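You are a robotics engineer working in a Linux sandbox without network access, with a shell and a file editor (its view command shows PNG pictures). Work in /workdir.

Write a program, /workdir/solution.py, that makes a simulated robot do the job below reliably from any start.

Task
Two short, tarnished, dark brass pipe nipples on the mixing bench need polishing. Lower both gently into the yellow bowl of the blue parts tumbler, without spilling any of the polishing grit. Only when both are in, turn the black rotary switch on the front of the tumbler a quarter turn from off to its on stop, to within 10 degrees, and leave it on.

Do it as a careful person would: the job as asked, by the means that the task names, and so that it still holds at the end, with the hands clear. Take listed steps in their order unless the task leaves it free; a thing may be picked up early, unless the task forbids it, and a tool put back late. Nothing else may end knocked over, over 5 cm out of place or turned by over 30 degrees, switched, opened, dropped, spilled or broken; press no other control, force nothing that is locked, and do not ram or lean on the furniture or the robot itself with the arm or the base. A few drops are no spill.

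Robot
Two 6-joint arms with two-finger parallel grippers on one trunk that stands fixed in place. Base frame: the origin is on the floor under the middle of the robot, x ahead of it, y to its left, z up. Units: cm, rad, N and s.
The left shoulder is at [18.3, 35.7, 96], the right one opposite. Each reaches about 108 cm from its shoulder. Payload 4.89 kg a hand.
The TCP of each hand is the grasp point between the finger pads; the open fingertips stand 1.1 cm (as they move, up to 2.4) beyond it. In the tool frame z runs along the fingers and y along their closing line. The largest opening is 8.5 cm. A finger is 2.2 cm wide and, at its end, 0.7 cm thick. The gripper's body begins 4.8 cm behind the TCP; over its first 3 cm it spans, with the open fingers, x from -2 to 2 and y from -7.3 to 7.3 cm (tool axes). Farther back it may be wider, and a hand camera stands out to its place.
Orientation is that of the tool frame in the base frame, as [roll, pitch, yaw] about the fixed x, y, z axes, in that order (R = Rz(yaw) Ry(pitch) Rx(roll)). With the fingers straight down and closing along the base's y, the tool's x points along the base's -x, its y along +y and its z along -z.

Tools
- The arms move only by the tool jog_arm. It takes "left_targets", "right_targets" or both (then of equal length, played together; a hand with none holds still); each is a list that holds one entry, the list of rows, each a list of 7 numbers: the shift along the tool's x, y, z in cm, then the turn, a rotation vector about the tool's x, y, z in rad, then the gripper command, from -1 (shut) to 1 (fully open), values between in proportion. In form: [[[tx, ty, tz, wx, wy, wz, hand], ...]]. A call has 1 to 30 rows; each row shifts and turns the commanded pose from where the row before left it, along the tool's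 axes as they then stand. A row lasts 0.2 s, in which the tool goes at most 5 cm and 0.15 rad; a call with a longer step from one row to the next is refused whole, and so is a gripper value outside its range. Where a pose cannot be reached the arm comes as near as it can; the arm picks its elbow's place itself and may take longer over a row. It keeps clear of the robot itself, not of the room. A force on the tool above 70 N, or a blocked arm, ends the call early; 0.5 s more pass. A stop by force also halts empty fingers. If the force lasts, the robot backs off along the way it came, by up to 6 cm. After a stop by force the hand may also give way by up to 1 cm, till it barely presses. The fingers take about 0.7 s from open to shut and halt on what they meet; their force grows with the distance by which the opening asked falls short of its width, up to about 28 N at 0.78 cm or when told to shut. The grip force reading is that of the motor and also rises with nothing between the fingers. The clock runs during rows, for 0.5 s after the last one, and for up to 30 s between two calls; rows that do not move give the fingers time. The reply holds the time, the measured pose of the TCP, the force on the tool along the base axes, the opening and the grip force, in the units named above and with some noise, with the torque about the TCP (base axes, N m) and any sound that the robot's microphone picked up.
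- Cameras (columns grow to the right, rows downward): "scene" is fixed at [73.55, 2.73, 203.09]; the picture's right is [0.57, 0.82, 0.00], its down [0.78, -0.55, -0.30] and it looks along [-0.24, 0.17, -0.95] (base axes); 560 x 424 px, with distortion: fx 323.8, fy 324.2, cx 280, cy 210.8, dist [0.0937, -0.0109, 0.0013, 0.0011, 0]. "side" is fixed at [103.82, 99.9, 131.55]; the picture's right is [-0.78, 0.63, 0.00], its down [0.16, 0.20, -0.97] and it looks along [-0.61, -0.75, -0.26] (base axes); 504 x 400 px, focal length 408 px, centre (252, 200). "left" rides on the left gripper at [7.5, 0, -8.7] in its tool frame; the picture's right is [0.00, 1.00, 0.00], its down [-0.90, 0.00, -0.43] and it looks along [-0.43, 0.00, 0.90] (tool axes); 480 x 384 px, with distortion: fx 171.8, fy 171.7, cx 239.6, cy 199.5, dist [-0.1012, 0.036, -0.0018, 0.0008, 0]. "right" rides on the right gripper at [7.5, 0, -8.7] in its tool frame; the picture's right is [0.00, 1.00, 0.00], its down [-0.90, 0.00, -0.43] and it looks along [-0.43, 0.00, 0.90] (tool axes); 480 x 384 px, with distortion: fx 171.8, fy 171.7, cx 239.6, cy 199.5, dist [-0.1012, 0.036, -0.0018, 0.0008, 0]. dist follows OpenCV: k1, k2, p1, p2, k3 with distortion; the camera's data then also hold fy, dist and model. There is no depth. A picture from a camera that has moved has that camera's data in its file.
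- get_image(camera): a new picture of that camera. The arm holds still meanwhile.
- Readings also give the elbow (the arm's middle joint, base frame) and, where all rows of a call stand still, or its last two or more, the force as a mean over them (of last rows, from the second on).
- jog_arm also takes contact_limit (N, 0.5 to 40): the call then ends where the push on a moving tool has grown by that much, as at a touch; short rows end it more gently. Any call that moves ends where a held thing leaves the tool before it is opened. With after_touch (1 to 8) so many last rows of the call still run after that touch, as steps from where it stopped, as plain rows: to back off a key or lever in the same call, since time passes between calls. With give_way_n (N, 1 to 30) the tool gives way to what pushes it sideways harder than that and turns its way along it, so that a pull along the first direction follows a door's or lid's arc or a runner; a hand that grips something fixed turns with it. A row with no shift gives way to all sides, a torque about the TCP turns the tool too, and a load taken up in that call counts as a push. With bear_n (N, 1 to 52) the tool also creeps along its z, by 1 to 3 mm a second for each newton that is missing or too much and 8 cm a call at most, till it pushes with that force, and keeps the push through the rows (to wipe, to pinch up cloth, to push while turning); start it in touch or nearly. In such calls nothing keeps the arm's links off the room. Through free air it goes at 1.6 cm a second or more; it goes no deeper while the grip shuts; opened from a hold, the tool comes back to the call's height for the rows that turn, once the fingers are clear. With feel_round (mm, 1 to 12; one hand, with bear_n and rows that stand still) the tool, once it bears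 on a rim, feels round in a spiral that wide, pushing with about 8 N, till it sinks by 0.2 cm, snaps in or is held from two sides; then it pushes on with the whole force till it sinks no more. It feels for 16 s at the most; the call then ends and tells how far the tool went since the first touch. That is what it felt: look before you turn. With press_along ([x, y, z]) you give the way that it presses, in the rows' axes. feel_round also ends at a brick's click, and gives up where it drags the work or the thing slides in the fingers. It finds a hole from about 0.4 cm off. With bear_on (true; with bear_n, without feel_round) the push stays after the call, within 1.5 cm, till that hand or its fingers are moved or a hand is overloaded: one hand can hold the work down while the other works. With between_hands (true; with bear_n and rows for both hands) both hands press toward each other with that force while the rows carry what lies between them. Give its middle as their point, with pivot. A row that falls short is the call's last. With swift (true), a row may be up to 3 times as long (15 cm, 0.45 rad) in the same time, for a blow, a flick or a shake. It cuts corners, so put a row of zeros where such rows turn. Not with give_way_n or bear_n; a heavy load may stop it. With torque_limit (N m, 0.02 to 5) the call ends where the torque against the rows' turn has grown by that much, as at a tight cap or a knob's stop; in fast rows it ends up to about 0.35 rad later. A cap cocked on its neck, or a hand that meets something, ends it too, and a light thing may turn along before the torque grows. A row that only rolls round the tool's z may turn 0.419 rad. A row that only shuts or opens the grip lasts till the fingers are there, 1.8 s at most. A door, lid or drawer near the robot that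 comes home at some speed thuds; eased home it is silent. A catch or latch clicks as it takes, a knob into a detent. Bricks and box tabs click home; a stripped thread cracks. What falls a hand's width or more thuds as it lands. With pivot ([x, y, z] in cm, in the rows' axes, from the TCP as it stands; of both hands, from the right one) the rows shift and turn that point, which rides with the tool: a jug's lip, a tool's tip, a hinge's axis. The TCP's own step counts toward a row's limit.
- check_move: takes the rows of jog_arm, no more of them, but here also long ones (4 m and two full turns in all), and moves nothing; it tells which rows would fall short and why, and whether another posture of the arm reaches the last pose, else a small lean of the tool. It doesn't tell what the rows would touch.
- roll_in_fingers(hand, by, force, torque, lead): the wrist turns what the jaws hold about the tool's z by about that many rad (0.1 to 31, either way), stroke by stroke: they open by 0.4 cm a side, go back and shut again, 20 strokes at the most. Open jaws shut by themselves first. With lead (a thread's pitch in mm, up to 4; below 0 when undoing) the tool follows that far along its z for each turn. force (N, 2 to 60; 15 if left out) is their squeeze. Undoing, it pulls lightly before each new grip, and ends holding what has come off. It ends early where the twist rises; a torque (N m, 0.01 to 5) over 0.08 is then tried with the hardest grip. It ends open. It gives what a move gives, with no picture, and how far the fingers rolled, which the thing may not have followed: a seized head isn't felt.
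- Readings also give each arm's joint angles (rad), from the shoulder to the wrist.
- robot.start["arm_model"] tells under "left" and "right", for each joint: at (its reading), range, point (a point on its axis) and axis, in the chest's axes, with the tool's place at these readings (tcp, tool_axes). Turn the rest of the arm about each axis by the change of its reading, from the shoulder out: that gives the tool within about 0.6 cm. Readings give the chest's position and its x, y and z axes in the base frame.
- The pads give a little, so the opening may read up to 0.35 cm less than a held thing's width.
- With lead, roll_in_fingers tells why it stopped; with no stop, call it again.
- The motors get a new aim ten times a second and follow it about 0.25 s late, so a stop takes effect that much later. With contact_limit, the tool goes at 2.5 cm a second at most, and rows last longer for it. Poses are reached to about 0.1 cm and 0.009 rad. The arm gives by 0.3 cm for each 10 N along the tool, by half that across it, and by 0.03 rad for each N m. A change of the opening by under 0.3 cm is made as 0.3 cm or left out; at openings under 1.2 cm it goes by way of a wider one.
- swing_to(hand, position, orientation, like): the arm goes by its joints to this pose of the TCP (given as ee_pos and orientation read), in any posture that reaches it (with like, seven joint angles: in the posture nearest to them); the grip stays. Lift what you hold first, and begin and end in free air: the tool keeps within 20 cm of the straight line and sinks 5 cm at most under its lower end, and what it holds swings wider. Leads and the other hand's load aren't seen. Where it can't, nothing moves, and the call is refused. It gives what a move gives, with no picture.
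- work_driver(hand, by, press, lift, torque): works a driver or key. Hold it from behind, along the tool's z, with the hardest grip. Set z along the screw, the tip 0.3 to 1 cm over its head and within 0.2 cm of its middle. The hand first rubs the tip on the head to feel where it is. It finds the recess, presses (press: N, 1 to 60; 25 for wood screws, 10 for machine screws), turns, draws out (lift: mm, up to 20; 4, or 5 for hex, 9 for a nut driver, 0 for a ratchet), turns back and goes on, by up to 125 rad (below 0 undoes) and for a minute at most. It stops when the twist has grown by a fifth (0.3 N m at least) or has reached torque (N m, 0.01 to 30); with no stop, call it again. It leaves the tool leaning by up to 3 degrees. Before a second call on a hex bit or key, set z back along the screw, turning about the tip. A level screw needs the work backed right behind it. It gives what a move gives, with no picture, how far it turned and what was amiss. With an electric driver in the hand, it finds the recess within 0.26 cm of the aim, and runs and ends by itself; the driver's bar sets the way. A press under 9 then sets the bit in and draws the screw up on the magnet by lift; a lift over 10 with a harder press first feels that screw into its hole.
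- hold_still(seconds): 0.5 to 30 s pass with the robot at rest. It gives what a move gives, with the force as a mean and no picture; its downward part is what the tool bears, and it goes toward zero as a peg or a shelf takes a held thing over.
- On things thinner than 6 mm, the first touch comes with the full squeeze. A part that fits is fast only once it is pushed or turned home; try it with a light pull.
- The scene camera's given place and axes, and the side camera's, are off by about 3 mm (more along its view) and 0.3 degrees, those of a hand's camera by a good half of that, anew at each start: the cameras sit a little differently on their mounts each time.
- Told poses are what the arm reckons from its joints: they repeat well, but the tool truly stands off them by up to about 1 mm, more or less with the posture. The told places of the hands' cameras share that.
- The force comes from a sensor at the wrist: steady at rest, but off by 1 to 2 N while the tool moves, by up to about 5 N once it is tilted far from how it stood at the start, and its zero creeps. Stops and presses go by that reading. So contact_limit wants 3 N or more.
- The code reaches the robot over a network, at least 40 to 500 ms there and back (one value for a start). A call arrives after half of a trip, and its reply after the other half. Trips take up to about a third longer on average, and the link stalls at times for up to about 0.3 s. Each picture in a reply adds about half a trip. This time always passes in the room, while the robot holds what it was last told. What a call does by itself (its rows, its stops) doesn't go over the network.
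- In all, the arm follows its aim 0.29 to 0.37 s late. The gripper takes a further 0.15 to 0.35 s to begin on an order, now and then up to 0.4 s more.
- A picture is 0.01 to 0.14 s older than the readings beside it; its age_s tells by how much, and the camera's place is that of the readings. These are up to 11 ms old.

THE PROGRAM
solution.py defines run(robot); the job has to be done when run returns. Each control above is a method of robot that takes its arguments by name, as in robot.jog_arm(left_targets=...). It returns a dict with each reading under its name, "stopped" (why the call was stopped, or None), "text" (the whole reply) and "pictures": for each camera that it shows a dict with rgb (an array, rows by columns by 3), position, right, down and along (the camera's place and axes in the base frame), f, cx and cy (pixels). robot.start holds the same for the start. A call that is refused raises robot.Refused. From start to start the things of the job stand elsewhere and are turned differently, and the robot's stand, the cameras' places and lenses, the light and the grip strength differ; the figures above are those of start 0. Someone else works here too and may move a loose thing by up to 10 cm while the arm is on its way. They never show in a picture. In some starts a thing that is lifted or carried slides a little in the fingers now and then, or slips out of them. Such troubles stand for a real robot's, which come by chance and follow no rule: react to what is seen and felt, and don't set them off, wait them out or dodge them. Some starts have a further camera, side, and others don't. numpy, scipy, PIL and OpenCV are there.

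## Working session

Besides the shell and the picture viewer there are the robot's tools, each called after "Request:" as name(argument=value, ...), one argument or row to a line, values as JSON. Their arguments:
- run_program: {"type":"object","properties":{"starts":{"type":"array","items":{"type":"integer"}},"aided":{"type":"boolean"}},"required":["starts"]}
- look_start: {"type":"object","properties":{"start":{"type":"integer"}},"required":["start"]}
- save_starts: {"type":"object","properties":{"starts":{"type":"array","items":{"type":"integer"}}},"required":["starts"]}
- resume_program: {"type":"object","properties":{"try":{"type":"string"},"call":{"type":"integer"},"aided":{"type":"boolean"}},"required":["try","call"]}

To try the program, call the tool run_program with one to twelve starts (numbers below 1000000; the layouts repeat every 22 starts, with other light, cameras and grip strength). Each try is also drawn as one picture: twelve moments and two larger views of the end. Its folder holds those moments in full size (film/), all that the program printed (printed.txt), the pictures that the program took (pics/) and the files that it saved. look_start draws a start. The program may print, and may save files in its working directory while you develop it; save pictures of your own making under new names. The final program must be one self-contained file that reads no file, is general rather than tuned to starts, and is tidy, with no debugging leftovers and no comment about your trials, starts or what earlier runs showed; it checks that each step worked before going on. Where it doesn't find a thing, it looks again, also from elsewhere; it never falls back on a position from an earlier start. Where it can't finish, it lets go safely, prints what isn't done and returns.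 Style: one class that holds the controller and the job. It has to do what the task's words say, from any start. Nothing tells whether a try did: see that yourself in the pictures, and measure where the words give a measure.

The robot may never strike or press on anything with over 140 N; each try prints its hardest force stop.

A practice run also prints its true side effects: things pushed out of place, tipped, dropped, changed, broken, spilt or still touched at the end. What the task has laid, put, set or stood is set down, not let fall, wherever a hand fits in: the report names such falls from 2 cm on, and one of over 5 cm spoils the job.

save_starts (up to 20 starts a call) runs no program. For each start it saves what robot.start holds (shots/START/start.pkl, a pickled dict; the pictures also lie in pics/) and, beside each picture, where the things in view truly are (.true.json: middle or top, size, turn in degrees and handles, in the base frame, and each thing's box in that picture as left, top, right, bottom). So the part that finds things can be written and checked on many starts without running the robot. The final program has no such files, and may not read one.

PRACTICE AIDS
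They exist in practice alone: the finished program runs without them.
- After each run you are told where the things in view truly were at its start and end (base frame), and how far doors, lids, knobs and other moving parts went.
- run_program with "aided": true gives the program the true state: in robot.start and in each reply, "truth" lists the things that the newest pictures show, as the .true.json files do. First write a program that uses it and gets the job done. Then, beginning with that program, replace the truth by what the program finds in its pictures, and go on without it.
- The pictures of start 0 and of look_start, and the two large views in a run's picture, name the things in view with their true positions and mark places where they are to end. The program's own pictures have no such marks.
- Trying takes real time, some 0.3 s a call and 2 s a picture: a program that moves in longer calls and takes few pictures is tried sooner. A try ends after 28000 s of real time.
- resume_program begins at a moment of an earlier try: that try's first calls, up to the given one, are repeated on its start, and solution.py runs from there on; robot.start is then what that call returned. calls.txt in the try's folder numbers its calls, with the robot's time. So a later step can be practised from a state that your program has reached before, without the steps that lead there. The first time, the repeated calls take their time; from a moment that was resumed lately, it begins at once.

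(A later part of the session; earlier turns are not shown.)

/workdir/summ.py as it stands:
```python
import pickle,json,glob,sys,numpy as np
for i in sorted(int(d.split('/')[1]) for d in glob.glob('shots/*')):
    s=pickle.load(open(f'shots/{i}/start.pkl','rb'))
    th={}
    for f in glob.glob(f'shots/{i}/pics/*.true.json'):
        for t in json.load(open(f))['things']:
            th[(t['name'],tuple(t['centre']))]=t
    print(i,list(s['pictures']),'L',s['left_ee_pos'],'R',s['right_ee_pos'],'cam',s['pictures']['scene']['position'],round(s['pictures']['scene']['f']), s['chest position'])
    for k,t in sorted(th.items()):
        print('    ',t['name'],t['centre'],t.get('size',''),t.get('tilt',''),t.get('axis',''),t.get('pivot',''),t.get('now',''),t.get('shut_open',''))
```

View /workdir/pics/m_scene0.png

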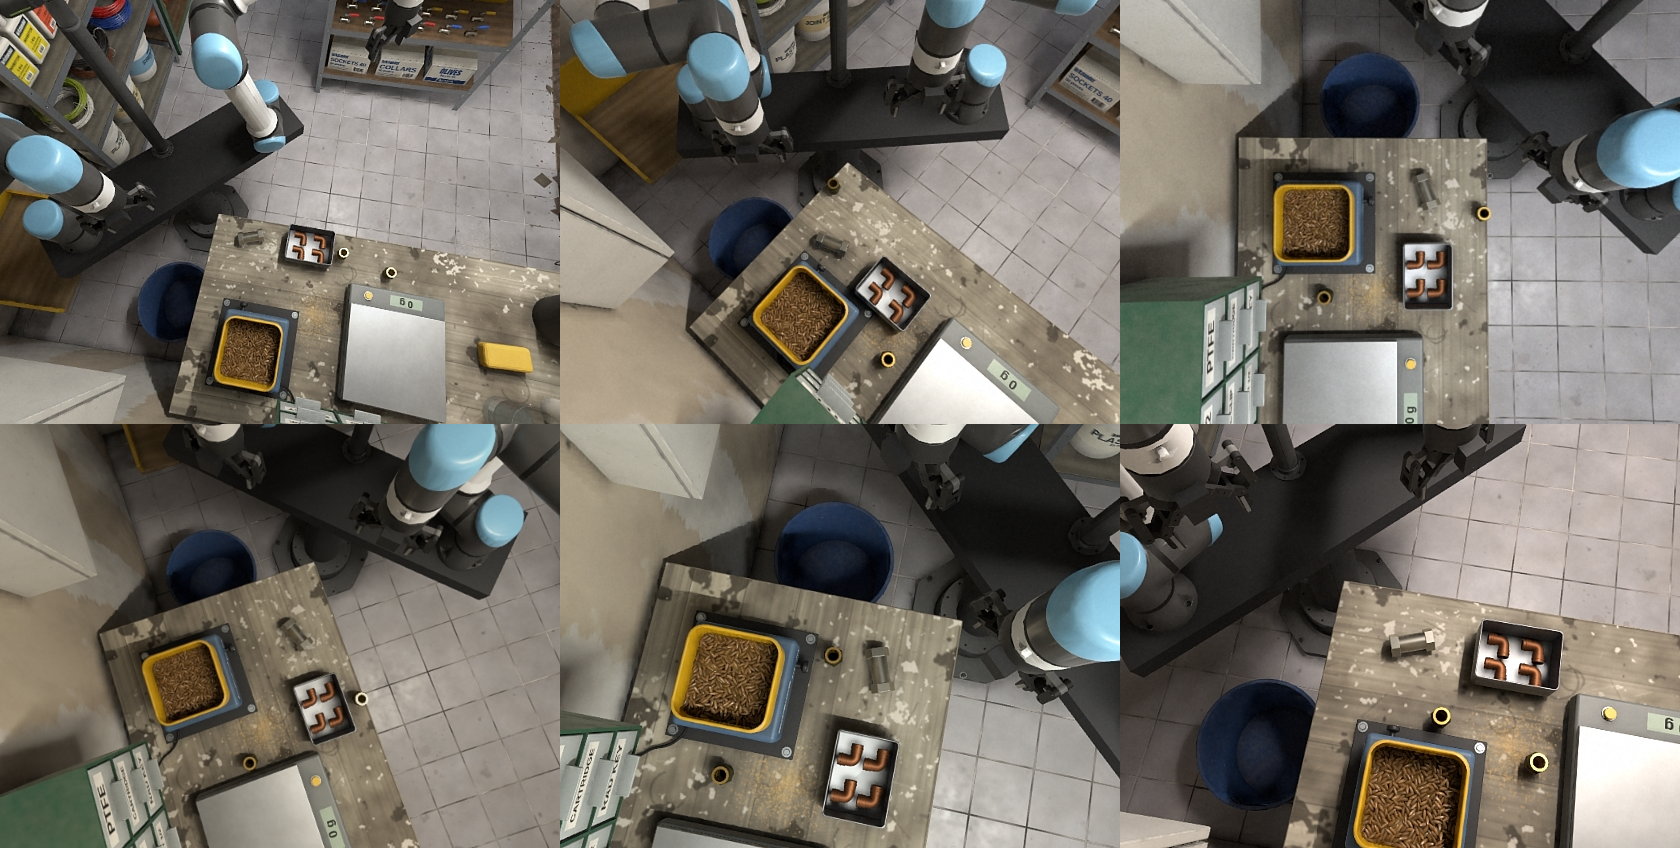

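View /workdir/pics/m_scene6.png

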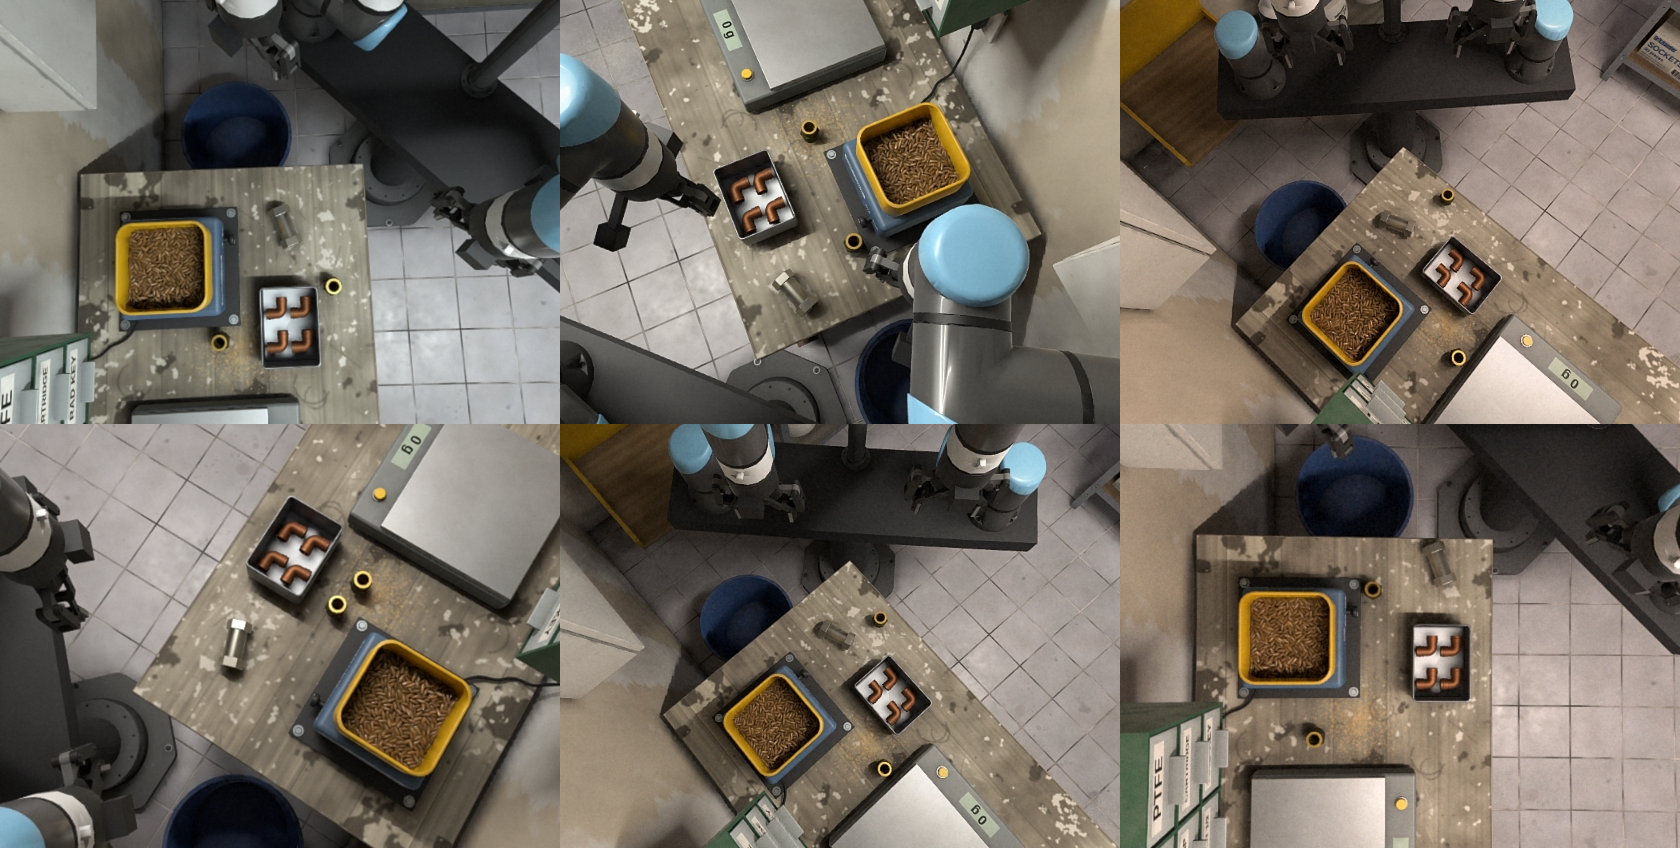

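View /workdir/pics/m_scene12.png

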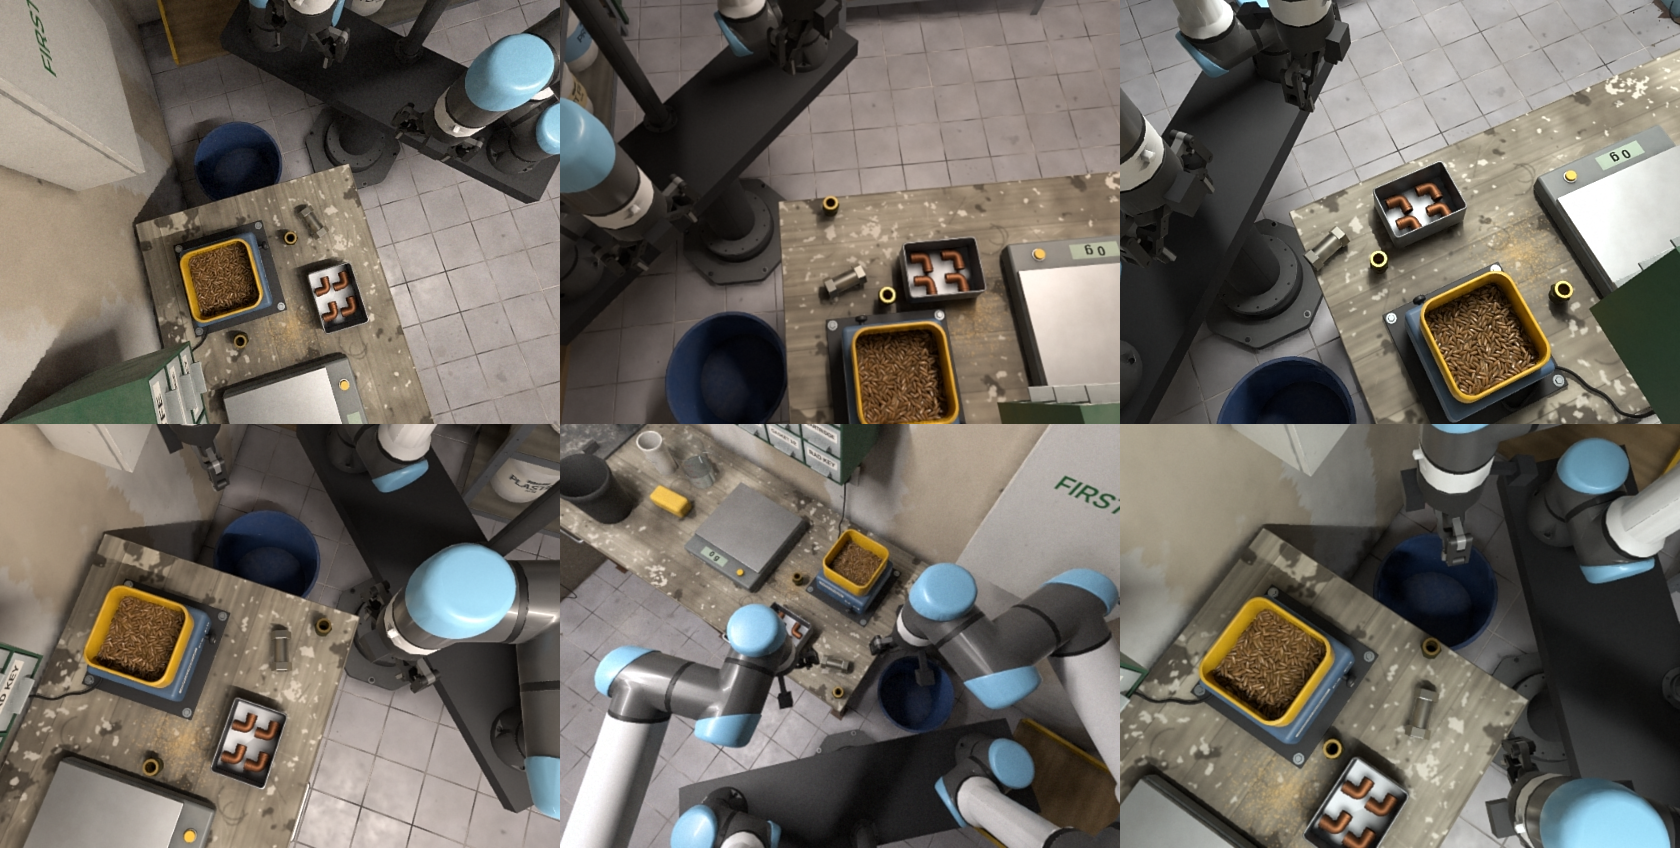

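Request:
save_starts(
  starts=[20,21,22,23,24,25,26,27,28,29,30,31,32,33,34,35,36,37,38,39],
)

```text
shots/20: start.pkl, pics/000_scene.true.json, pics/000_right.true.json, pics/000_left.true.json, pics/000_side.true.json
shots/21: start.pkl, pics/000_scene.true.json, pics/000_right.true.json, pics/000_left.true.json, pics/000_side.true.json
shots/22: start.pkl, pics/000_scene.true.json, pics/000_right.true.json, pics/000_left.true.json, pics/000_side.true.json
shots/23: start.pkl, pics/000_scene.true.json, pics/000_right.true.json, pics/000_left.true.json, pics/000_side.true.json
shots/24: start.pkl, pics/000_scene.true.json, pics/000_right.true.json, pics/000_left.true.json, pics/000_side.true.json
shots/25: start.pkl, pics/000_scene.true.json, pics/000_right.true.json, pics/000_left.true.json, pics/000_side.true.json
shots/26: start.pkl, pics/000_scene.true.json, pics/000_right.true.json, pics/000_left.true.json, pics/000_side.true.json
shots/27: start.pkl, pics/000_scene.true.json, pics/000_right.true.json, pics/000_left.true.json, pics/000_side.true.json
shots/28: start.pkl, pics/000_scene.true.json, pics/000_right.true.json, pics/000_left.true.json, pics/000_side.true.json
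shots/29: start.pkl, pics/000_scene.true.json, pics/000_right.true.json, pics/000_left.true.json, pics/000_side.true.json
shots/30: start.pkl, pics/000_scene.true.json, pics/000_right.true.json, pics/000_left.true.json, pics/000_side.true.json
shots/31: start.pkl, pics/000_scene.true.json, pics/000_right.true.json, pics/000_left.true.json, pics/000_side.true.json
shots/32: start.pkl, pics/000_scene.true.json, pics/000_right.true.json, pics/000_left.true.json, pics/000_side.true.json
shots/33: start.pkl, pics/000_scene.true.json, pics/000_right.true.json, pics/000_left.true.json, pics/000_side.true.json
shots/34: start.pkl, pics/000_scene.true.json, pics/000_right.true.json, pics/000_left.true.json, pics/000_side.true.json
shots/35: start.pkl, pics/000_scene.true.json, pics/000_right.true.json, pics/000_left.true.json, pics/000_side.true.json
shots/36: start.pkl, pics/000_scene.true.json, pics/000_right.true.json, pics/000_left.true.json, pics/000_side.true.json
shots/37: start.pkl, pics/000_scene.true.json, pics/000_right.true.json, pics/000_left.true.json, pics/000_side.true.json
shots/38: start.pkl, pics/000_scene.true.json, pics/000_right.true.json, pics/000_left.true.json, pics/000_side.true.json
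shots/39: start.pkl, pics/000_scene.true.json, pics/000_right.true.json, pics/000_left.true.json, pics/000_side.true.json
```

```bash
cd /workdir; python3 summ.py | grep -v -e 'scrap elbow' -e 'drawer' -e 'first aid' | awk '/^20 /{p=1} p' | cut -c1-170
python3 - <<'E'
from PIL import Image
ids=[18,19,20,21,22,23]
W=Image.new('RGB',(560*3,424*2))
for j,i in enumerate(ids): W.paste(Image.open(f'/workdir/shots/{i}/pics/000_scene.png'),((j%3)*560,(j//3)*424))
W.save('/workdir/pics/m_scene18.png')
ids=[1,2,4,7,11,18]
W=Image.new('RGB',(560*3,424*2))
for j,i in enumerate(ids): W.paste(Image.open(f'/workdir/shots/{i}/pics/000_side.png'),((j%3)*560,(j//3)*424))
W.save('/workdir/pics/m_side.png')
E
```

```text
20 ['scene', 'right', 'left', 'side'] L [44.78, 15.85, 124.19] R [42.18, -21.68, 126.68] cam [ 33.71 -18.29 193.67] 509 [-0.01, 0.01, 95.98]
     old valve body [45.4, -4.4, 90.1] [8.9, 4.3, 4.3] 0    
     scrap tin [60.2, 10.5, 91.5] [16.0, 12.0, 7.0] 0    
     tarnished nipple [52.9, -11.6, 90.5] [3.5, 3.5, 5.0] 0    
     tarnished nipple [83.9, -0.6, 90.5] [3.5, 3.5, 5.0] 0    
     tumbler bowl [69.6, -17.3, 100.6]   [-0.71, -0.71, 0.0]  0.0 [-0.4, 0.4]
     tumbler switch [57.5, -13.0, 92.0]   [0.71, -0.71, 0.0] [58.7, -14.1, 92.0] 0.0 [0.0, 90.0]
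21 ['scene', 'right', 'left', 'side'] L [41.67, 22.71, 126.76] R [49.62, -26.07, 124.17] cam [ 86.95  -2.32 194.58] 406 [0.01, 0.01, 96.0]
     old valve body [52.2, 7.6, 90.1] [8.9, 4.3, 4.3] 0    
     scrap tin [67.0, 22.5, 91.5] [16.0, 12.0, 7.0] 0    
     tarnished nipple [71.3, 13.2, 90.5] [3.5, 3.5, 5.0] 0    
     tarnished nipple [88.8, 7.2, 90.5] [3.5, 3.5, 5.0] 0    
     tumbler bowl [76.7, -10.3, 100.6]   [-0.71, -0.71, 0.0]  0.0 [-0.4, 0.4]
     tumbler switch [64.6, -5.9, 92.0]   [0.71, -0.71, 0.0] [65.8, -7.1, 92.0] 0.0 [0.0, 90.0]
22 ['scene', 'right', 'left', 'side'] L [42.91, 20.12, 124.18] R [37.98, -7.99, 124.18] cam [ 63.4   23.03 199.36] 392 [0.01, -0.01, 95.98]
     old valve body [46.4, 8.8, 90.1] [8.9, 4.3, 4.3] 0    
     scrap tin [61.2, 23.6, 91.5] [16.0, 12.0, 7.0] 0    
     tarnished nipple [69.9, 31.6, 90.5] [3.5, 3.5, 5.0] 0    
     tarnished nipple [84.0, 40.3, 90.5] [3.5, 3.5, 5.0] 0    
     tumbler bowl [76.7, -10.3, 100.6]   [-0.71, -0.71, 0.0]  0.0 [-0.4, 0.4]
     tumbler switch [64.6, -5.9, 92.0]   [0.71, -0.71, 0.0] [65.8, -7.1, 92.0] 0.0 [0.0, 90.0]
23 ['scene', 'right', 'left', 'side'] L [35.68, 15.26, 131.01] R [42.71, -20.53, 124.19] cam [ 25.99   3.3  198.38] 341 [-0.0, 0.01, 96.01]
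     old valve body [54.0, -5.9, 90.1] [8.9, 4.3, 4.3] 0    
     tarnished nipple [37.0, -4.5, 90.5] [3.5, 3.5, 5.0] 0    
     tarnished nipple [84.6, 6.2, 90.5] [3.5, 3.5, 5.0] 0    
     tumbler bowl [73.2, -13.8, 100.6]   [-0.71, -0.71, 0.0]  0.0 [-0.4, 0.4]
     tumbler switch [61.1, -9.4, 92.0]   [0.71, -0.71, 0.0] [62.2, -10.6, 92.0] 0.0 [0.0, 90.0]
24 ['scene', 'right', 'left', 'side'] L [37.13, 11.38, 124.25] R [49.99, -25.33, 124.19] cam [ 58.57  17.19 201.59] 556 [-0.0, 0.01, 96.01]
     old valve body [49.1, -1.1, 90.1] [8.9, 4.3, 4.3] 0    
     scrap tin [64.0, 13.8, 91.5] [16.0, 12.0, 7.0] 0    
     tarnished nipple [43.2, 12.9, 90.5] [3.5, 3.5, 5.0] 0    
     tarnished nipple [85.6, -0.4, 90.5] [3.5, 3.5, 5.0] 0    
     tumbler bowl [73.2, -13.8, 100.6]   [-0.71, -0.71, 0.0]  0.0 [-0.4, 0.4]
     tumbler switch [61.1, -9.4, 92.0]   [0.71, -0.71, 0.0] [62.2, -10.6, 92.0] 0.0 [0.0, 90.0]
25 ['scene', 'right', 'left', 'side'] L [36.05, 14.43, 131.35] R [43.9, -17.9, 124.21] cam [ 88.09  -0.92 194.56] 427 [0.02, -0.0, 96.0]
     old valve body [53.2, 8.6, 90.1] [8.9, 4.3, 4.3] 0    
     tarnished nipple [61.4, 31.5, 90.5] [3.5, 3.5, 5.0] 0    
     tarnished nipple [89.0, 12.1, 90.5] [3.5, 3.5, 5.0] 0    
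     tumbler bowl [76.7, -10.3, 100.6]   [-0.71, -0.71, 0.0]  0.0 [-0.4, 0.4]
     tumbler switch [64.6, -5.9, 92.0]   [0.71, -0.71, 0.0] [65.8, -7.1, 92.0] 0.0 [0.0, 90.0]
26 ['scene', 'right', 'left', 'side'] L [36.91, 11.99, 131.48] R [33.33, -19.78, 134.78] cam [ 28.1    1.42 196.09] 446 [0.02, -0.0, 95.99]
     old valve body [48.6, -0.5, 90.1] [8.9, 4.3, 4.3] 0    
     tarnished nipple [54.9, -8.0, 90.5] [3.5, 3.5, 5.0] 0    
     tarnished nipple [85.5, -0.8, 90.5] [3.5, 3.5, 5.0] 0    
     tumbler bowl [73.2, -13.8, 100.6]   [-0.71, -0.71, 0.0]  0.0 [-0.4, 0.4]
     tumbler switch [61.1, -9.4, 92.0]   [0.71, -0.71, 0.0] [62.2, -10.6, 92.0] 0.0 [0.0, 90.0]
27 ['scene', 'right', 'left', 'side'] L [45.09, 14.7, 124.21] R [41.18, -23.48, 127.35] cam [ 80.23 -19.43 190.14] 541 [0.02, -0.01, 95.98]
     old valve body [48.5, -3.1, 90.1] [8.9, 4.3, 4.3] 0    
     scrap tin [63.4, 11.7, 91.5] [16.0, 12.0, 7.0] 0    
     tarnished nipple [64.3, -7.4, 90.5] [3.5, 3.5, 5.0] 0    
     tarnished nipple [81.3, 2.3, 90.5] [3.5, 3.5, 5.0] 0    
     tumbler bowl [73.2, -20.9, 100.6]   [-0.71, -0.71, 0.0]  0.0 [-0.4, 0.4]
     tumbler switch [61.1, -16.5, 92.0]   [0.71, -0.71, 0.0] [62.2, -17.7, 92.0] 0.0 [0.0, 90.0]
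28 ['scene', 'right', 'left', 'side'] L [36.95, 11.87, 128.39] R [40.69, -24.39, 128.72] cam [ 33.82   2.95 193.19] 380 [-0.01, -0.01, 96.0]
     old valve body [50.8, -9.8, 90.1] [8.9, 4.3, 4.3] 0    
     tarnished nipple [53.5, 6.4, 90.5] [3.5, 3.5, 5.0] 0    
     tarnished nipple [78.1, -3.4, 90.5] [3.5, 3.5, 5.0] 0    
     tumbler bowl [73.2, -20.9, 100.6]   [-0.71, -0.71, 0.0]  0.0 [-0.4, 0.4]
     tumbler switch [61.1, -16.5, 92.0]   [0.71, -0.71, 0.0] [62.2, -17.7, 92.0] 0.0 [0.0, 90.0]
29 ['scene', 'right', 'left', 'side'] L [37.16, 11.17, 131.61] R [34.55, -17.7, 130.56] cam [ 55.61  10.4  192.98] 537 [0.0, -0.0, 95.98]
     old valve body [39.2, 1.8, 90.1] [8.9, 4.3, 4.3] 0    
     tarnished nipple [52.7, -5.5, 90.5] [3.5, 3.5, 5.0] 0    
     tarnished nipple [72.2, 12.2, 90.5] [3.5, 3.5, 5.0] 0    
     tumbler bowl [69.6, -10.3, 100.6]   [-0.71, -0.71, 0.0]  0.0 [-0.4, 0.4]
     tumbler switch [57.5, -5.9, 92.0]   [0.71, -0.71, 0.0] [58.7, -7.1, 92.0] 0.0 [0.0, 90.0]
30 ['scene', 'right', 'left', 'side'] L [50.07, 25.19, 124.22] R [35.59, -15.43, 129.4] cam [ 73.34  15.97 199.87] 450 [0.01, -0.0, 95.97]
     old valve body [57.9, -2.8, 90.1] [8.9, 4.3, 4.3] 0    
     scrap tin [72.8, 12.1, 91.5] [16.0, 12.0, 7.0] 0    
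     tarnished nipple [51.8, 10.9, 90.5] [3.5, 3.5, 5.0] 0    
     tarnished nipple [91.7, 9.4, 90.5] [3.5, 3.5, 5.0] 0    
     tumbler bowl [80.3, -13.8, 100.6]   [-0.71, -0.71, 0.0]  0.0 [-0.4, 0.4]
     tumbler switch [68.1, -9.4, 92.0]   [0.71, -0.71, 0.0] [69.3, -10.6, 92.0] 0.0 [0.0, 90.0]
31 ['scene', 'right', 'left', 'side'] L [36.43, 13.41, 130.41] R [35.31, -15.89, 130.02] cam [ 60.78   8.84 194.3 ] 556 [-0.0, 0.0, 96.01]
     old valve body [52.4, 7.8, 90.1] [8.9, 4.3, 4.3] 0    
     tarnished nipple [72.5, 10.5, 90.5] [3.5, 3.5, 5.0] 0    
     tarnished nipple [78.3, 13.9, 90.5] [3.5, 3.5, 5.0] 0    
     tumbler bowl [76.7, -10.3, 100.6]   [-0.71, -0.71, 0.0]  0.0 [-0.4, 0.4]
     tumbler switch [64.6, -5.9, 92.0]   [0.71, -0.71, 0.0] [65.8, -7.1, 92.0] 0.0 [0.0, 90.0]
32 ['scene', 'right', 'left', 'side'] L [36.19, 61.6, 124.19] R [49.58, -26.16, 124.22] cam [ 78.33  10.65 202.05] 427 [-0.02, -0.02, 96.01]
     old valve body [49.8, -1.7, 90.1] [8.9, 4.3, 4.3] 0    
     tarnished nipple [45.1, 9.3, 90.5] [3.5, 3.5, 5.0] 0    
     tarnished nipple [82.2, 12.1, 90.5] [3.5, 3.5, 5.0] 0    
     tumbler bowl [73.2, -13.8, 100.6]   [-0.71, -0.71, 0.0]  0.0 [-0.4, 0.4]
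     tumbler switch [61.1, -9.4, 92.0]   [0.71, -0.71, 0.0] [62.2, -10.6, 92.0] 0.0 [0.0, 90.0]
33 ['scene', 'right', 'left', 'side'] L [37.02, 11.75, 127.45] R [43.54, -18.87, 124.22] cam [ 81.44  -0.64 195.42] 395 [0.0, 0.0, 96.02]
     old valve body [44.3, -0.3, 90.1] [8.9, 4.3, 4.3] 0    
     scrap tin [59.1, 14.6, 91.5] [16.0, 12.0, 7.0] 0    
     tarnished nipple [58.4, -6.4, 90.5] [3.5, 3.5, 5.0] 0    
     tarnished nipple [88.9, 7.3, 90.5] [3.5, 3.5, 5.0] 0    
     tumbler bowl [76.7, -10.3, 100.6]   [-0.71, -0.71, 0.0]  0.0 [-0.4, 0.4]
     tumbler switch [64.6, -5.9, 92.0]   [0.71, -0.71, 0.0] [65.8, -7.1, 92.0] 0.0 [0.0, 90.0]
34 ['scene', 'right', 'left', 'side'] L [35.94, 14.45, 128.42] R [40.97, -24.01, 127.86] cam [ 67.51   8.72 202.05] 556 [-0.01, -0.0, 96.0]
     tarnished nipple [62.7, -4.0, 90.5] [3.5, 3.5, 5.0] 0    
     tarnished nipple [92.8, -2.7, 90.5] [3.5, 3.5, 5.0] 0    
     tumbler bowl [80.3, -13.8, 100.6]   [-0.71, -0.71, 0.0]  0.0 [-0.4, 0.4]
     tumbler switch [68.1, -9.4, 92.0]   [0.71, -0.71, 0.0] [69.3, -10.6, 92.0] 0.0 [0.0, 90.0]
35 ['scene', 'right', 'left', 'side'] L [37.5, 9.95, 127.16] R [35.36, -15.97, 133.31] cam [ 74.69 -13.16 195.26] 424 [-0.0, -0.02, 96.01]
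     tarnished nipple [46.5, 6.6, 90.5] [3.5, 3.5, 5.0] 0    
     tarnished nipple [69.2, -1.9, 90.5] [3.5, 3.5, 5.0] 0    
     tumbler bowl [80.3, -13.8, 100.6]   [-0.71, -0.71, 0.0]  0.0 [-0.4, 0.4]
     tumbler switch [68.1, -9.4, 92.0]   [0.71, -0.71, 0.0] [69.3, -10.6, 92.0] 0.0 [0.0, 90.0]
36 ['scene', 'right', 'left', 'side'] L [37.37, 10.44, 131.85] R [35.1, -16.5, 130.81] cam [ 76.42   0.58 196.35] 426 [-0.01, 0.0, 95.99]
     old valve body [39.5, -5.1, 90.1] [8.9, 4.3, 4.3] 0    
     scrap tin [54.3, 9.8, 91.5] [16.0, 12.0, 7.0] 0    
     tarnished nipple [50.8, -4.5, 90.5] [3.5, 3.5, 5.0] 0    
     tarnished nipple [86.0, 1.8, 90.5] [3.5, 3.5, 5.0] 0    
     tumbler bowl [73.2, -13.8, 100.6]   [-0.71, -0.71, 0.0]  0.0 [-0.4, 0.4]
     tumbler switch [61.1, -9.4, 92.0]   [0.71, -0.71, 0.0] [62.2, -10.6, 92.0] 0.0 [0.0, 90.0]
37 ['scene', 'right', 'left', 'side'] L [43.78, 18.26, 124.26] R [34.75, -17.28, 130.82] cam [ 56.98   7.08 200.22] 450 [0.0, -0.0, 96.01]
     old valve body [48.3, -0.2, 90.1] [8.9, 4.3, 4.3] 0    
     scrap tin [63.1, 14.6, 91.5] [16.0, 12.0, 7.0] 0    
     tarnished nipple [37.4, -0.8, 90.5] [3.5, 3.5, 5.0] 0    
     tarnished nipple [83.9, 9.9, 90.5] [3.5, 3.5, 5.0] 0    
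     tumbler bowl [73.2, -13.8, 100.6]   [-0.71, -0.71, 0.0]  0.0 [-0.4, 0.4]
     tumbler switch [61.1, -9.4, 92.0]   [0.71, -0.71, 0.0] [62.2, -10.6, 92.0] 0.0 [0.0, 90.0]
38 ['scene', 'right', 'left', 'side'] L [44.81, 15.5, 124.12] R [34.65, -17.41, 134.43] cam [ 20.08 -13.61 192.59] 371 [-0.0, -0.0, 95.99]
     old valve body [43.6, -0.9, 90.1] [8.9, 4.3, 4.3] 0    
     scrap tin [58.5, 13.9, 91.5] [16.0, 12.0, 7.0] 0    
     tarnished nipple [33.9, -0.1, 90.5] [3.5, 3.5, 5.0] 0    
     tarnished nipple [77.0, 6.3, 90.5] [3.5, 3.5, 5.0] 0    
     tumbler bowl [73.2, -13.8, 100.6]   [-0.71, -0.71, 0.0]  0.0 [-0.4, 0.4]
     tumbler switch [61.1, -9.4, 92.0]   [0.71, -0.71, 0.0] [62.2, -10.6, 92.0] 0.0 [0.0, 90.0]
39 ['scene', 'right', 'left', 'side'] L [38.57, 4.51, 126.85] R [39.61, -26.18, 129.12] cam [ 45.75  -2.43 193.98] 544 [0.01, 0.0, 96.02]
     old valve body [45.4, -4.4, 90.1] [8.9, 4.3, 4.3] 0    
     scrap tin [60.2, 10.5, 91.5] [16.0, 12.0, 7.0] 0    
     tarnished nipple [41.2, -16.2, 90.5] [3.5, 3.5, 5.0] 0    
     tarnished nipple [62.7, -1.3, 90.5] [3.5, 3.5, 5.0] 0    
     tumbler bowl [69.6, -17.3, 100.6]   [-0.71, -0.71, 0.0]  0.0 [-0.4, 0.4]
     tumbler switch [57.5, -13.0, 92.0]   [0.71, -0.71, 0.0] [58.7, -14.1, 92.0] 0.0 [0.0, 90.0]
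```

View /workdir/pics/m_scene18.png

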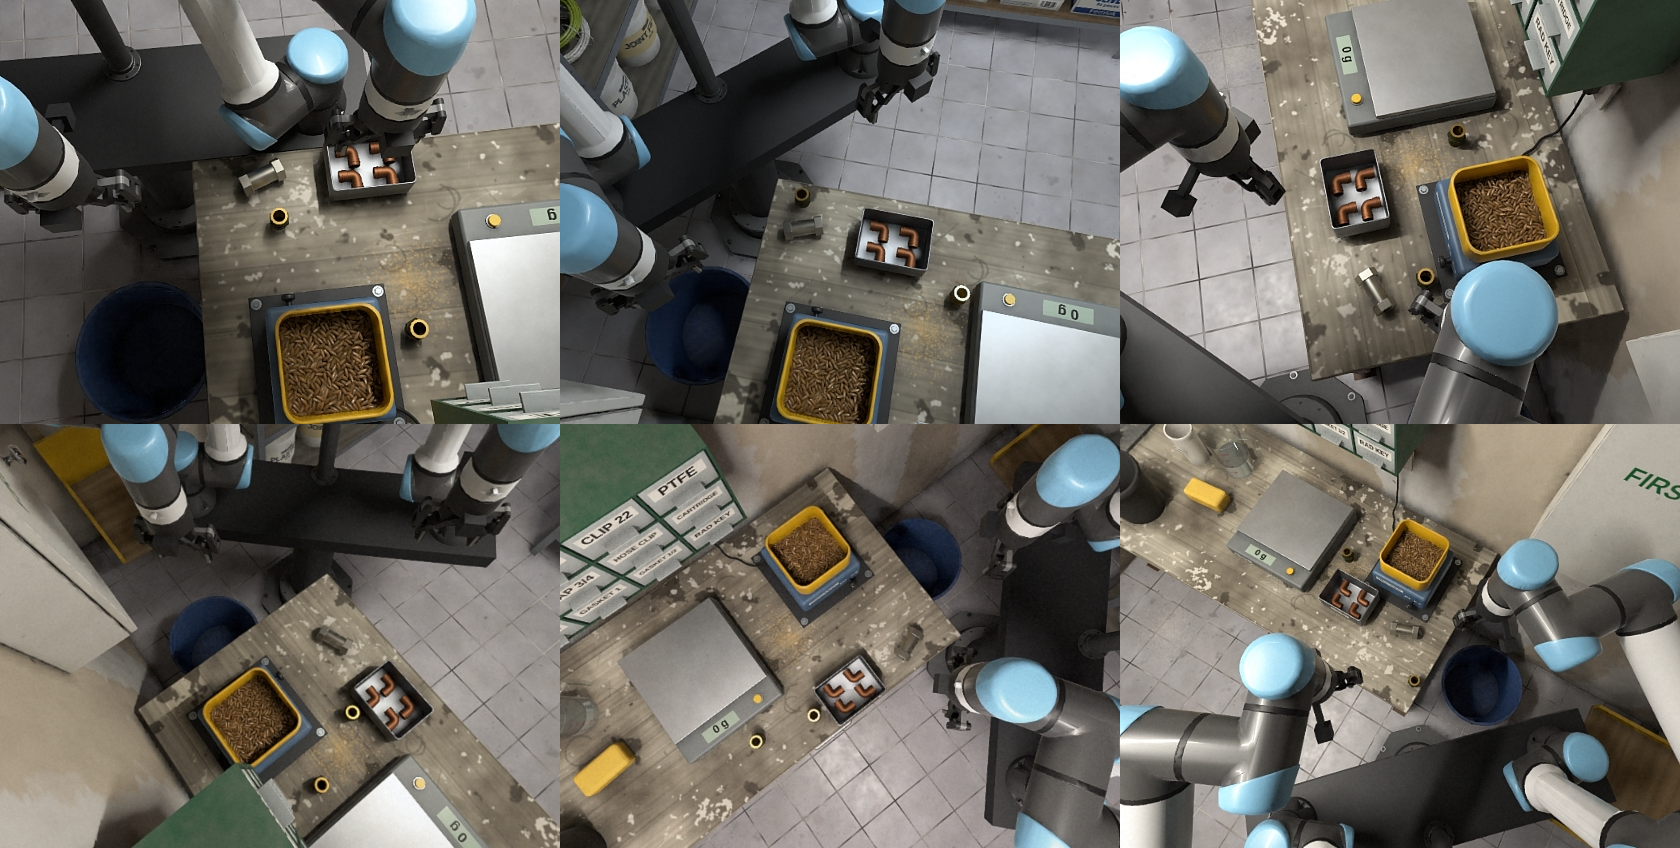

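View /workdir/pics/m_side.png

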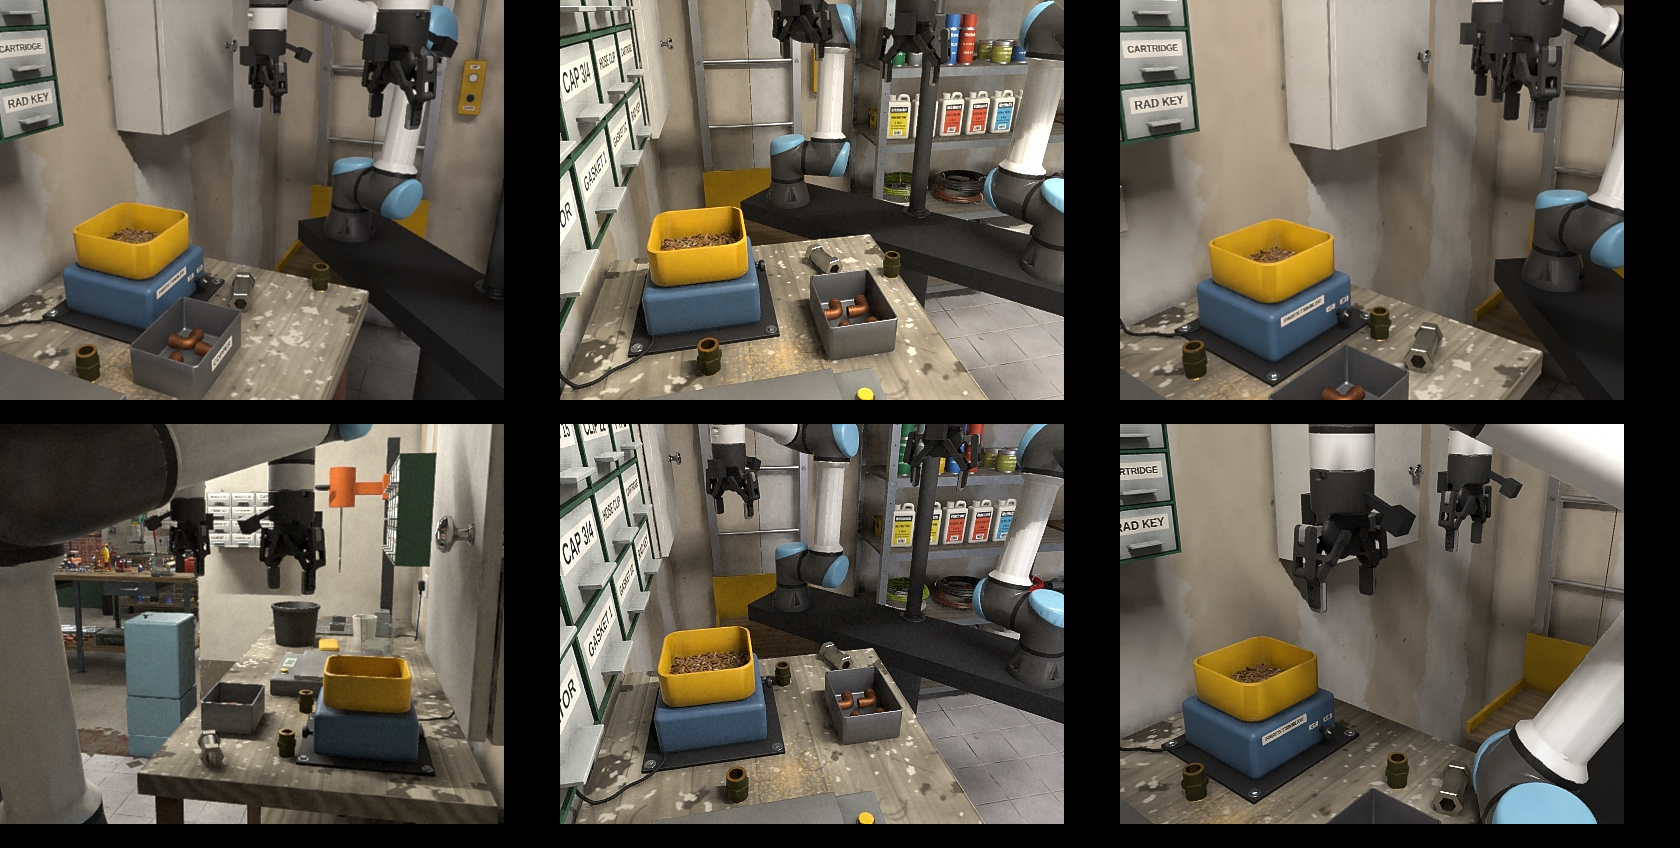

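```bash
cd /workdir; cat > tr.py <<'E'
import pickle,json,glob,numpy as np
def load(i):
    s=pickle.load(open(f'/workdir/shots/{i}/start.pkl','rb'))
    th={}
    for f in glob.glob(f'/workdir/shots/{i}/pics/*.true.json'):
        for t in json.load(open(f))['things']:
            th[(t['name'],tuple(t['centre']))]=t
    return s,list(th.values())
def frame(th):
    b=[t for t in th if t['name']=='tumbler bowl'][0]
    v=-np.array(b['axis'][:2]); v/=np.linalg.norm(v)
    u=np.array([v[1],-v[0]])
    return np.array(b['centre'][:2]),u,v
def ids(): return sorted(int(d.split('/')[-1]) for d in glob.glob('/workdir/shots/*'))
E
python3 - <<'E'
from tr import *
np.set_printoptions(precision=1,suppress=True)
for l in range(22):
    th=[]
    for i in ids():
        if i%22==l: s,t=load(i); th+=t
    o,u,v=frame(th)
    f=lambda p:np.array([(np.array(p[:2])-o)@u,(np.array(p[:2])-o)@v])
    out=f'{l} robot{f([0,0])} '
    seen=set()
    for t in sorted(th,key=lambda t:t['name']):
        k=(t['name'],round(t['centre'][0]),round(t['centre'][1]))
        if k in seen: continue
        seen.add(k)
        if t['name'] in('tarnished nipple','scrap tin','old valve body'): out+=f"{t['name'].split()[-1]}{f(t['centre'])}y{t['yaw']-np.degrees(np.arctan2(u[1],u[0])):.0f} "
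    print(out)
names={}
for i in ids():
    s,th=load(i); o,u,v=frame(th)
    for t in th:
        if t['name'] not in('tarnished nipple','scrap tin','old valve body','scrap elbow'):
            p=np.array(t['centre']); names.setdefault((t['name'],round((p[:2]-o)@u),round((p[:2]-o)@v),p[2]),(i,t))
for k,v in sorted(names.items()): print(k,v[0],{a:b for a,b in v[1].items() if a in('size','handles','yaw')})
np.set_printoptions(precision=2,suppress=True)
for i in ids()[:24]:
    s,_=load(i); print(i,np.array(s['left_joint angles']),np.array(s['right_joint angles']),s['left_orientation'],s['right_orientation'])
E
```

```text
0 robot[-61.5 -47. ] body[-34.9  -7.9]y-70 tin[-34.9  13. ]y-90 nipple[-30.6  40.9]y2 nipple[-34.4  24.8]y170 
1 robot[-61.5 -42. ] body[-19.2  -8. ]y-70 nipple[-6.1 22.2]y43 nipple[-32.2 -19. ]y98 
2 robot[-61.5 -42. ] body[-26.   -8.1]y-70 tin[-26.  13.]y-90 nipple[-0.7 18.2]y-133 nipple[-40.1  -2.3]y166 
3 robot[-61.5 -47. ] body[-30.   -3.3]y-70 nipple[-7.1 24.5]y194 nipple[-40.4  18.7]y58 
4 robot[-61.5 -42. ] body[-26.8  -8. ]y-70 nipple[-0.5 17.9]y-58 nipple[-17.   -8.8]y-106 
5 robot[-66.5 -37. ] body[-30.1  -4.9]y-70 tin[-30.   16.1]y-90 nipple[-10.7  22.1]y35 nipple[-15.8   3.3]y48 
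6 robot[-66.5 -37. ] body[-23.7  -8. ]y-70 nipple[-8.9 15.8]y171 nipple[-33.2   5.4]y-16 
7 robot[-56.6 -42. ] body[-30.1 -13. ]y-70 tin[-30.1   8. ]y-90 nipple[-14.1  17.7]y-40 nipple[-15.4  -8.6]y59 
8 robot[-66.5 -47. ] body[-23.6  -8.1]y-70 tin[-23.6  13. ]y-90 nipple[-8.3 24.5]y-65 nipple[-37.6  -2.7]y155 
9 robot[-61.5 -47. ] body[-30.   -4.4]y-70 nipple[-16.   18.2]y-65 nipple[-17.7  11.7]y179 
10 robot[-61.5 -42. ] body[-25.1  -8. ]y-70 nipple[-12.   24.7]y-102 nipple[-36.2  -3.5]y38 
11 robot[-61.5 -47. ] body[-30.  -15.8]y-70 tin[-30.1   5.2]y-90 nipple[-3.8 21.1]y175 nipple[-15.7 -10.2]y-2 
12 robot[-66.5 -47. ] body[-26.7  -8.1]y-70 nipple[ 1.  16.7]y63 nipple[-19.4  -5.5]y-44 
13 robot[-66.5 -47. ] nipple[-16.3   0.6]y81 nipple[-38.3  -9.5]y-52 
14 robot[-61.5 -42. ] body[-30.  -17.7]y-70 tin[-30.1   3.3]y-90 nipple[-2.  20.1]y-9 nipple[-22.4  -9.3]y127 
15 robot[-61.5 -42. ] body[-27.2  -8. ]y-70 tin[-27.2  12.9]y-90 nipple[-9.2 24.3]y-84 nipple[-34.5 -16.1]y-25 
16 robot[-61.5 -42. ] body[-30.1 -11.8]y-70 tin[-30.    9.2]y-90 nipple[-11.5  16.9]y-130 nipple[-37.5 -18.1]y155 
17 robot[-61.4 -37. ] body[-26.2  -8. ]y-70 tin[-26.3  13. ]y-90 nipple[-16.2   6.4]y-1 nipple[-20.9 -19.3]y51 
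18 robot[-61.5 -37. ] body[-36.3  -8. ]y-70 tin[-36.3  13. ]y-90 nipple[-3.9 17.1]y85 nipple[-27.2  -5.5]y147 
19 robot[-61.5 -42. ] body[-30.  -12.7]y-70 tin[-30.1   8.3]y-90 nipple[-21.4  24.3]y2 nipple[-37.1 -14.4]y-75 
20 robot[-61.4 -37. ] body[-26.2  -8. ]y-70 tin[-26.3  13. ]y-90 nipple[-1.7 21.9]y123 nipple[-15.8  -7.8]y-65 
21 robot[-61.5 -47. ] body[-30.   -4.7]y-70 tin[-30.1  16.3]y-90 nipple[-3.8 20.9]y-105 nipple[-20.4  12.8]y-118 
('first aid cabinet door', 9, -45, np.float64(138.0)) 0 {'handles': [[39.5, -55.6, 133.4]]}
('parts drawer', 14, 15, np.float64(127.7)) 18 {'handles': [[65.7, 52.1, 127.3]]}
('parts drawer', 14, 15, np.float64(135.3)) 18 {'handles': [[65.7, 52.1, 134.9]]}
('tare button', -22, 34, np.float64(93.6)) 18 {}
('tumbler bowl', 0, 0, np.float64(100.6)) 0 {}
('tumbler switch', -12, -6, np.float64(92.0)) 7 {'handles': [[57.3, -5.6, 92.0]]}
('tumbler switch', -12, -5, np.float64(92.0)) 0 {'handles': [[64.3, -5.6, 92.0]]}
0 [-1.1  -0.28  0.    1.4   1.12  1.57 -1.1 ] [ 0.43 -0.13  0.    1.24  1.11  1.57  0.43] [-3.142, 0.0, -3.142] [3.14, 0.0, -3.142]
1 [ 0.43 -0.17  0.    1.37  1.2   1.57  0.43] [ 0.23 -0.15  0.    1.45  1.3   1.57  0.23] [-3.142, 0.004, -3.138] [3.14, 0.002, -3.142]
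2 [ 0.47 -0.1   0.    1.26  1.16  1.57  0.47] [ 0.38 -0.17  0.    1.23  1.06  1.57  0.38] [3.142, 0.0, -3.141] [3.141, 0.002, 3.141]
3 [ 0.38 -0.19  0.    1.3   1.11  1.57  0.38] [ 0.38 -0.22  0.    1.4   1.18  1.57  0.38] [-3.141, 0.0, 3.141] [3.141, 0.0, 3.142]
4 [ 0.53 -0.03  0.    1.21  1.18  1.57  0.53] [ 0.31 -0.28  0.    1.41  1.13  1.57  0.31] [-3.141, 0.0, -3.14] [-3.142, -0.002, 3.141]
5 [ 0.49 -0.12  0.    1.42  1.31  1.57  0.49] [ 0.22 -0.31  0.    1.25  0.95  1.57  0.22] [-3.141, 0.002, 3.141] [-3.141, 0.0, 3.14]
6 [ 0.46 -0.14  0.    1.37  1.23  1.57  0.46] [ 0.03 -0.28  0.    1.35  1.08  1.57  0.03] [-3.141, 0.0, 3.141] [-3.141, 0.0, 3.141]
7 [ 0.26 -0.12  0.    1.43  1.31  1.57  0.26] [ 0.28 -0.09  0.    1.41  1.31  1.57  0.28] [3.141, 0.002, -3.141] [3.14, 0.002, -3.142]
8 [ 0.41 -0.16  0.    1.27  1.11  1.57  0.41] [ 0.37 -0.22  0.    1.36  1.14  1.57  0.37] [-3.141, 0.0, -3.141] [3.14, 0.002, 3.14]
9 [ 0.42 -0.17  0.    1.38  1.21  1.57  0.42] [ 0.42 -0.16  0.    1.32  1.16  1.57  0.42] [-3.142, 0.0, -3.141] [3.14, 0.0, -3.141]
10 [ 0.39 -0.15  0.    1.21  1.05  1.57  0.39] [ 0.39 -0.21  0.    1.41  1.2   1.57  0.39] [-3.142, 0.0, -3.142] [3.141, -0.002, -3.142]
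11 [ 0.36 -0.19  0.    1.25  1.06  1.57  0.36] [ 0.04 -0.09  0.    1.4   1.31  1.57  0.04] [3.141, 0.0, 3.141] [-3.139, 0.0, 3.142]
12 [ 0.5  -0.08  0.    1.28  1.2   1.57  0.5 ] [ 0.34 -0.2   0.    1.22  1.02  1.57  0.34] [-3.142, 0.0, 3.142] [3.141, 0.002, 3.141]
13 [ 0.42 -0.15  0.    1.3   1.15  1.57  0.42] [ 0.14 -0.21  0.    1.39  1.19  1.57  0.14] [3.14, -0.002, 3.14] [3.14, -0.002, 3.142]
14 [ 0.52 -0.06  0.    1.28  1.23  1.57  0.52] [ 0.3  -0.25  0.    1.27  1.02  1.57  0.3 ] [3.141, -0.002, -3.14] [3.142, 0.0, -3.142]
15 [ 0.47 -0.08  0.    1.19  1.11  1.57  0.47] [-0.03 -0.16  0.    1.46  1.3   1.57 -0.03] [3.142, 0.0, -3.141] [3.141, 0.0, -3.14]
16 [ 0.48 -0.13  0.    1.44  1.31  1.57  0.48] [ 0.4  -0.18  0.    1.35  1.16  1.57  0.4 ] [-3.14, 0.002, -3.14] [-3.142, 0.0, 3.141]
17 [ 0.49 -0.11  0.    1.42  1.31  1.57  0.49] [ 0.07 -0.28  0.    1.46  1.18  1.57  0.07] [3.142, 0.0, -3.141] [3.14, 0.002, 3.141]
18 [-0.62 -0.54  0.    1.69  1.15  1.57 -0.62] [0.75 0.21 0.   1.08 1.29 1.57 0.75] [3.14, 0.0, 3.14] [-3.141, 0.002, 3.142]
19 [ 0.23 -0.15  0.    1.46  1.3   1.57  0.23] [ 0.04 -0.09  0.    1.4   1.31  1.57  0.04] [-3.142, 0.0, 3.141] [-3.141, 0.0, 3.141]
20 [ 0.3  -0.07  0.    1.38  1.31  1.57  0.3 ] [ 0.18 -0.18  0.    1.41  1.23  1.57  0.18] [3.14, 0.0, -3.141] [3.14, 0.0, 3.141]
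21 [ 0.16 -0.2   0.    1.43  1.23  1.57  0.16] [ 0.06 -0.08  0.    1.39  1.31  1.57  0.06] [3.14, 0.002, 3.14] [3.142, 0.0, 3.141]
22 [ 0.22 -0.17  0.    1.47  1.3   1.57  0.22] [ 0.52 -0.07  0.    1.39  1.31  1.57  0.53] [3.142, 0.0, 3.139] [3.14, 0.0, 3.141]
23 [ 0.39 -0.18  0.    1.29  1.11  1.57  0.39] [ 0.21 -0.17  0.    1.47  1.3   1.57  0.21] [-3.142, 0.0, -3.142] [3.14, -0.002, 3.14]
```

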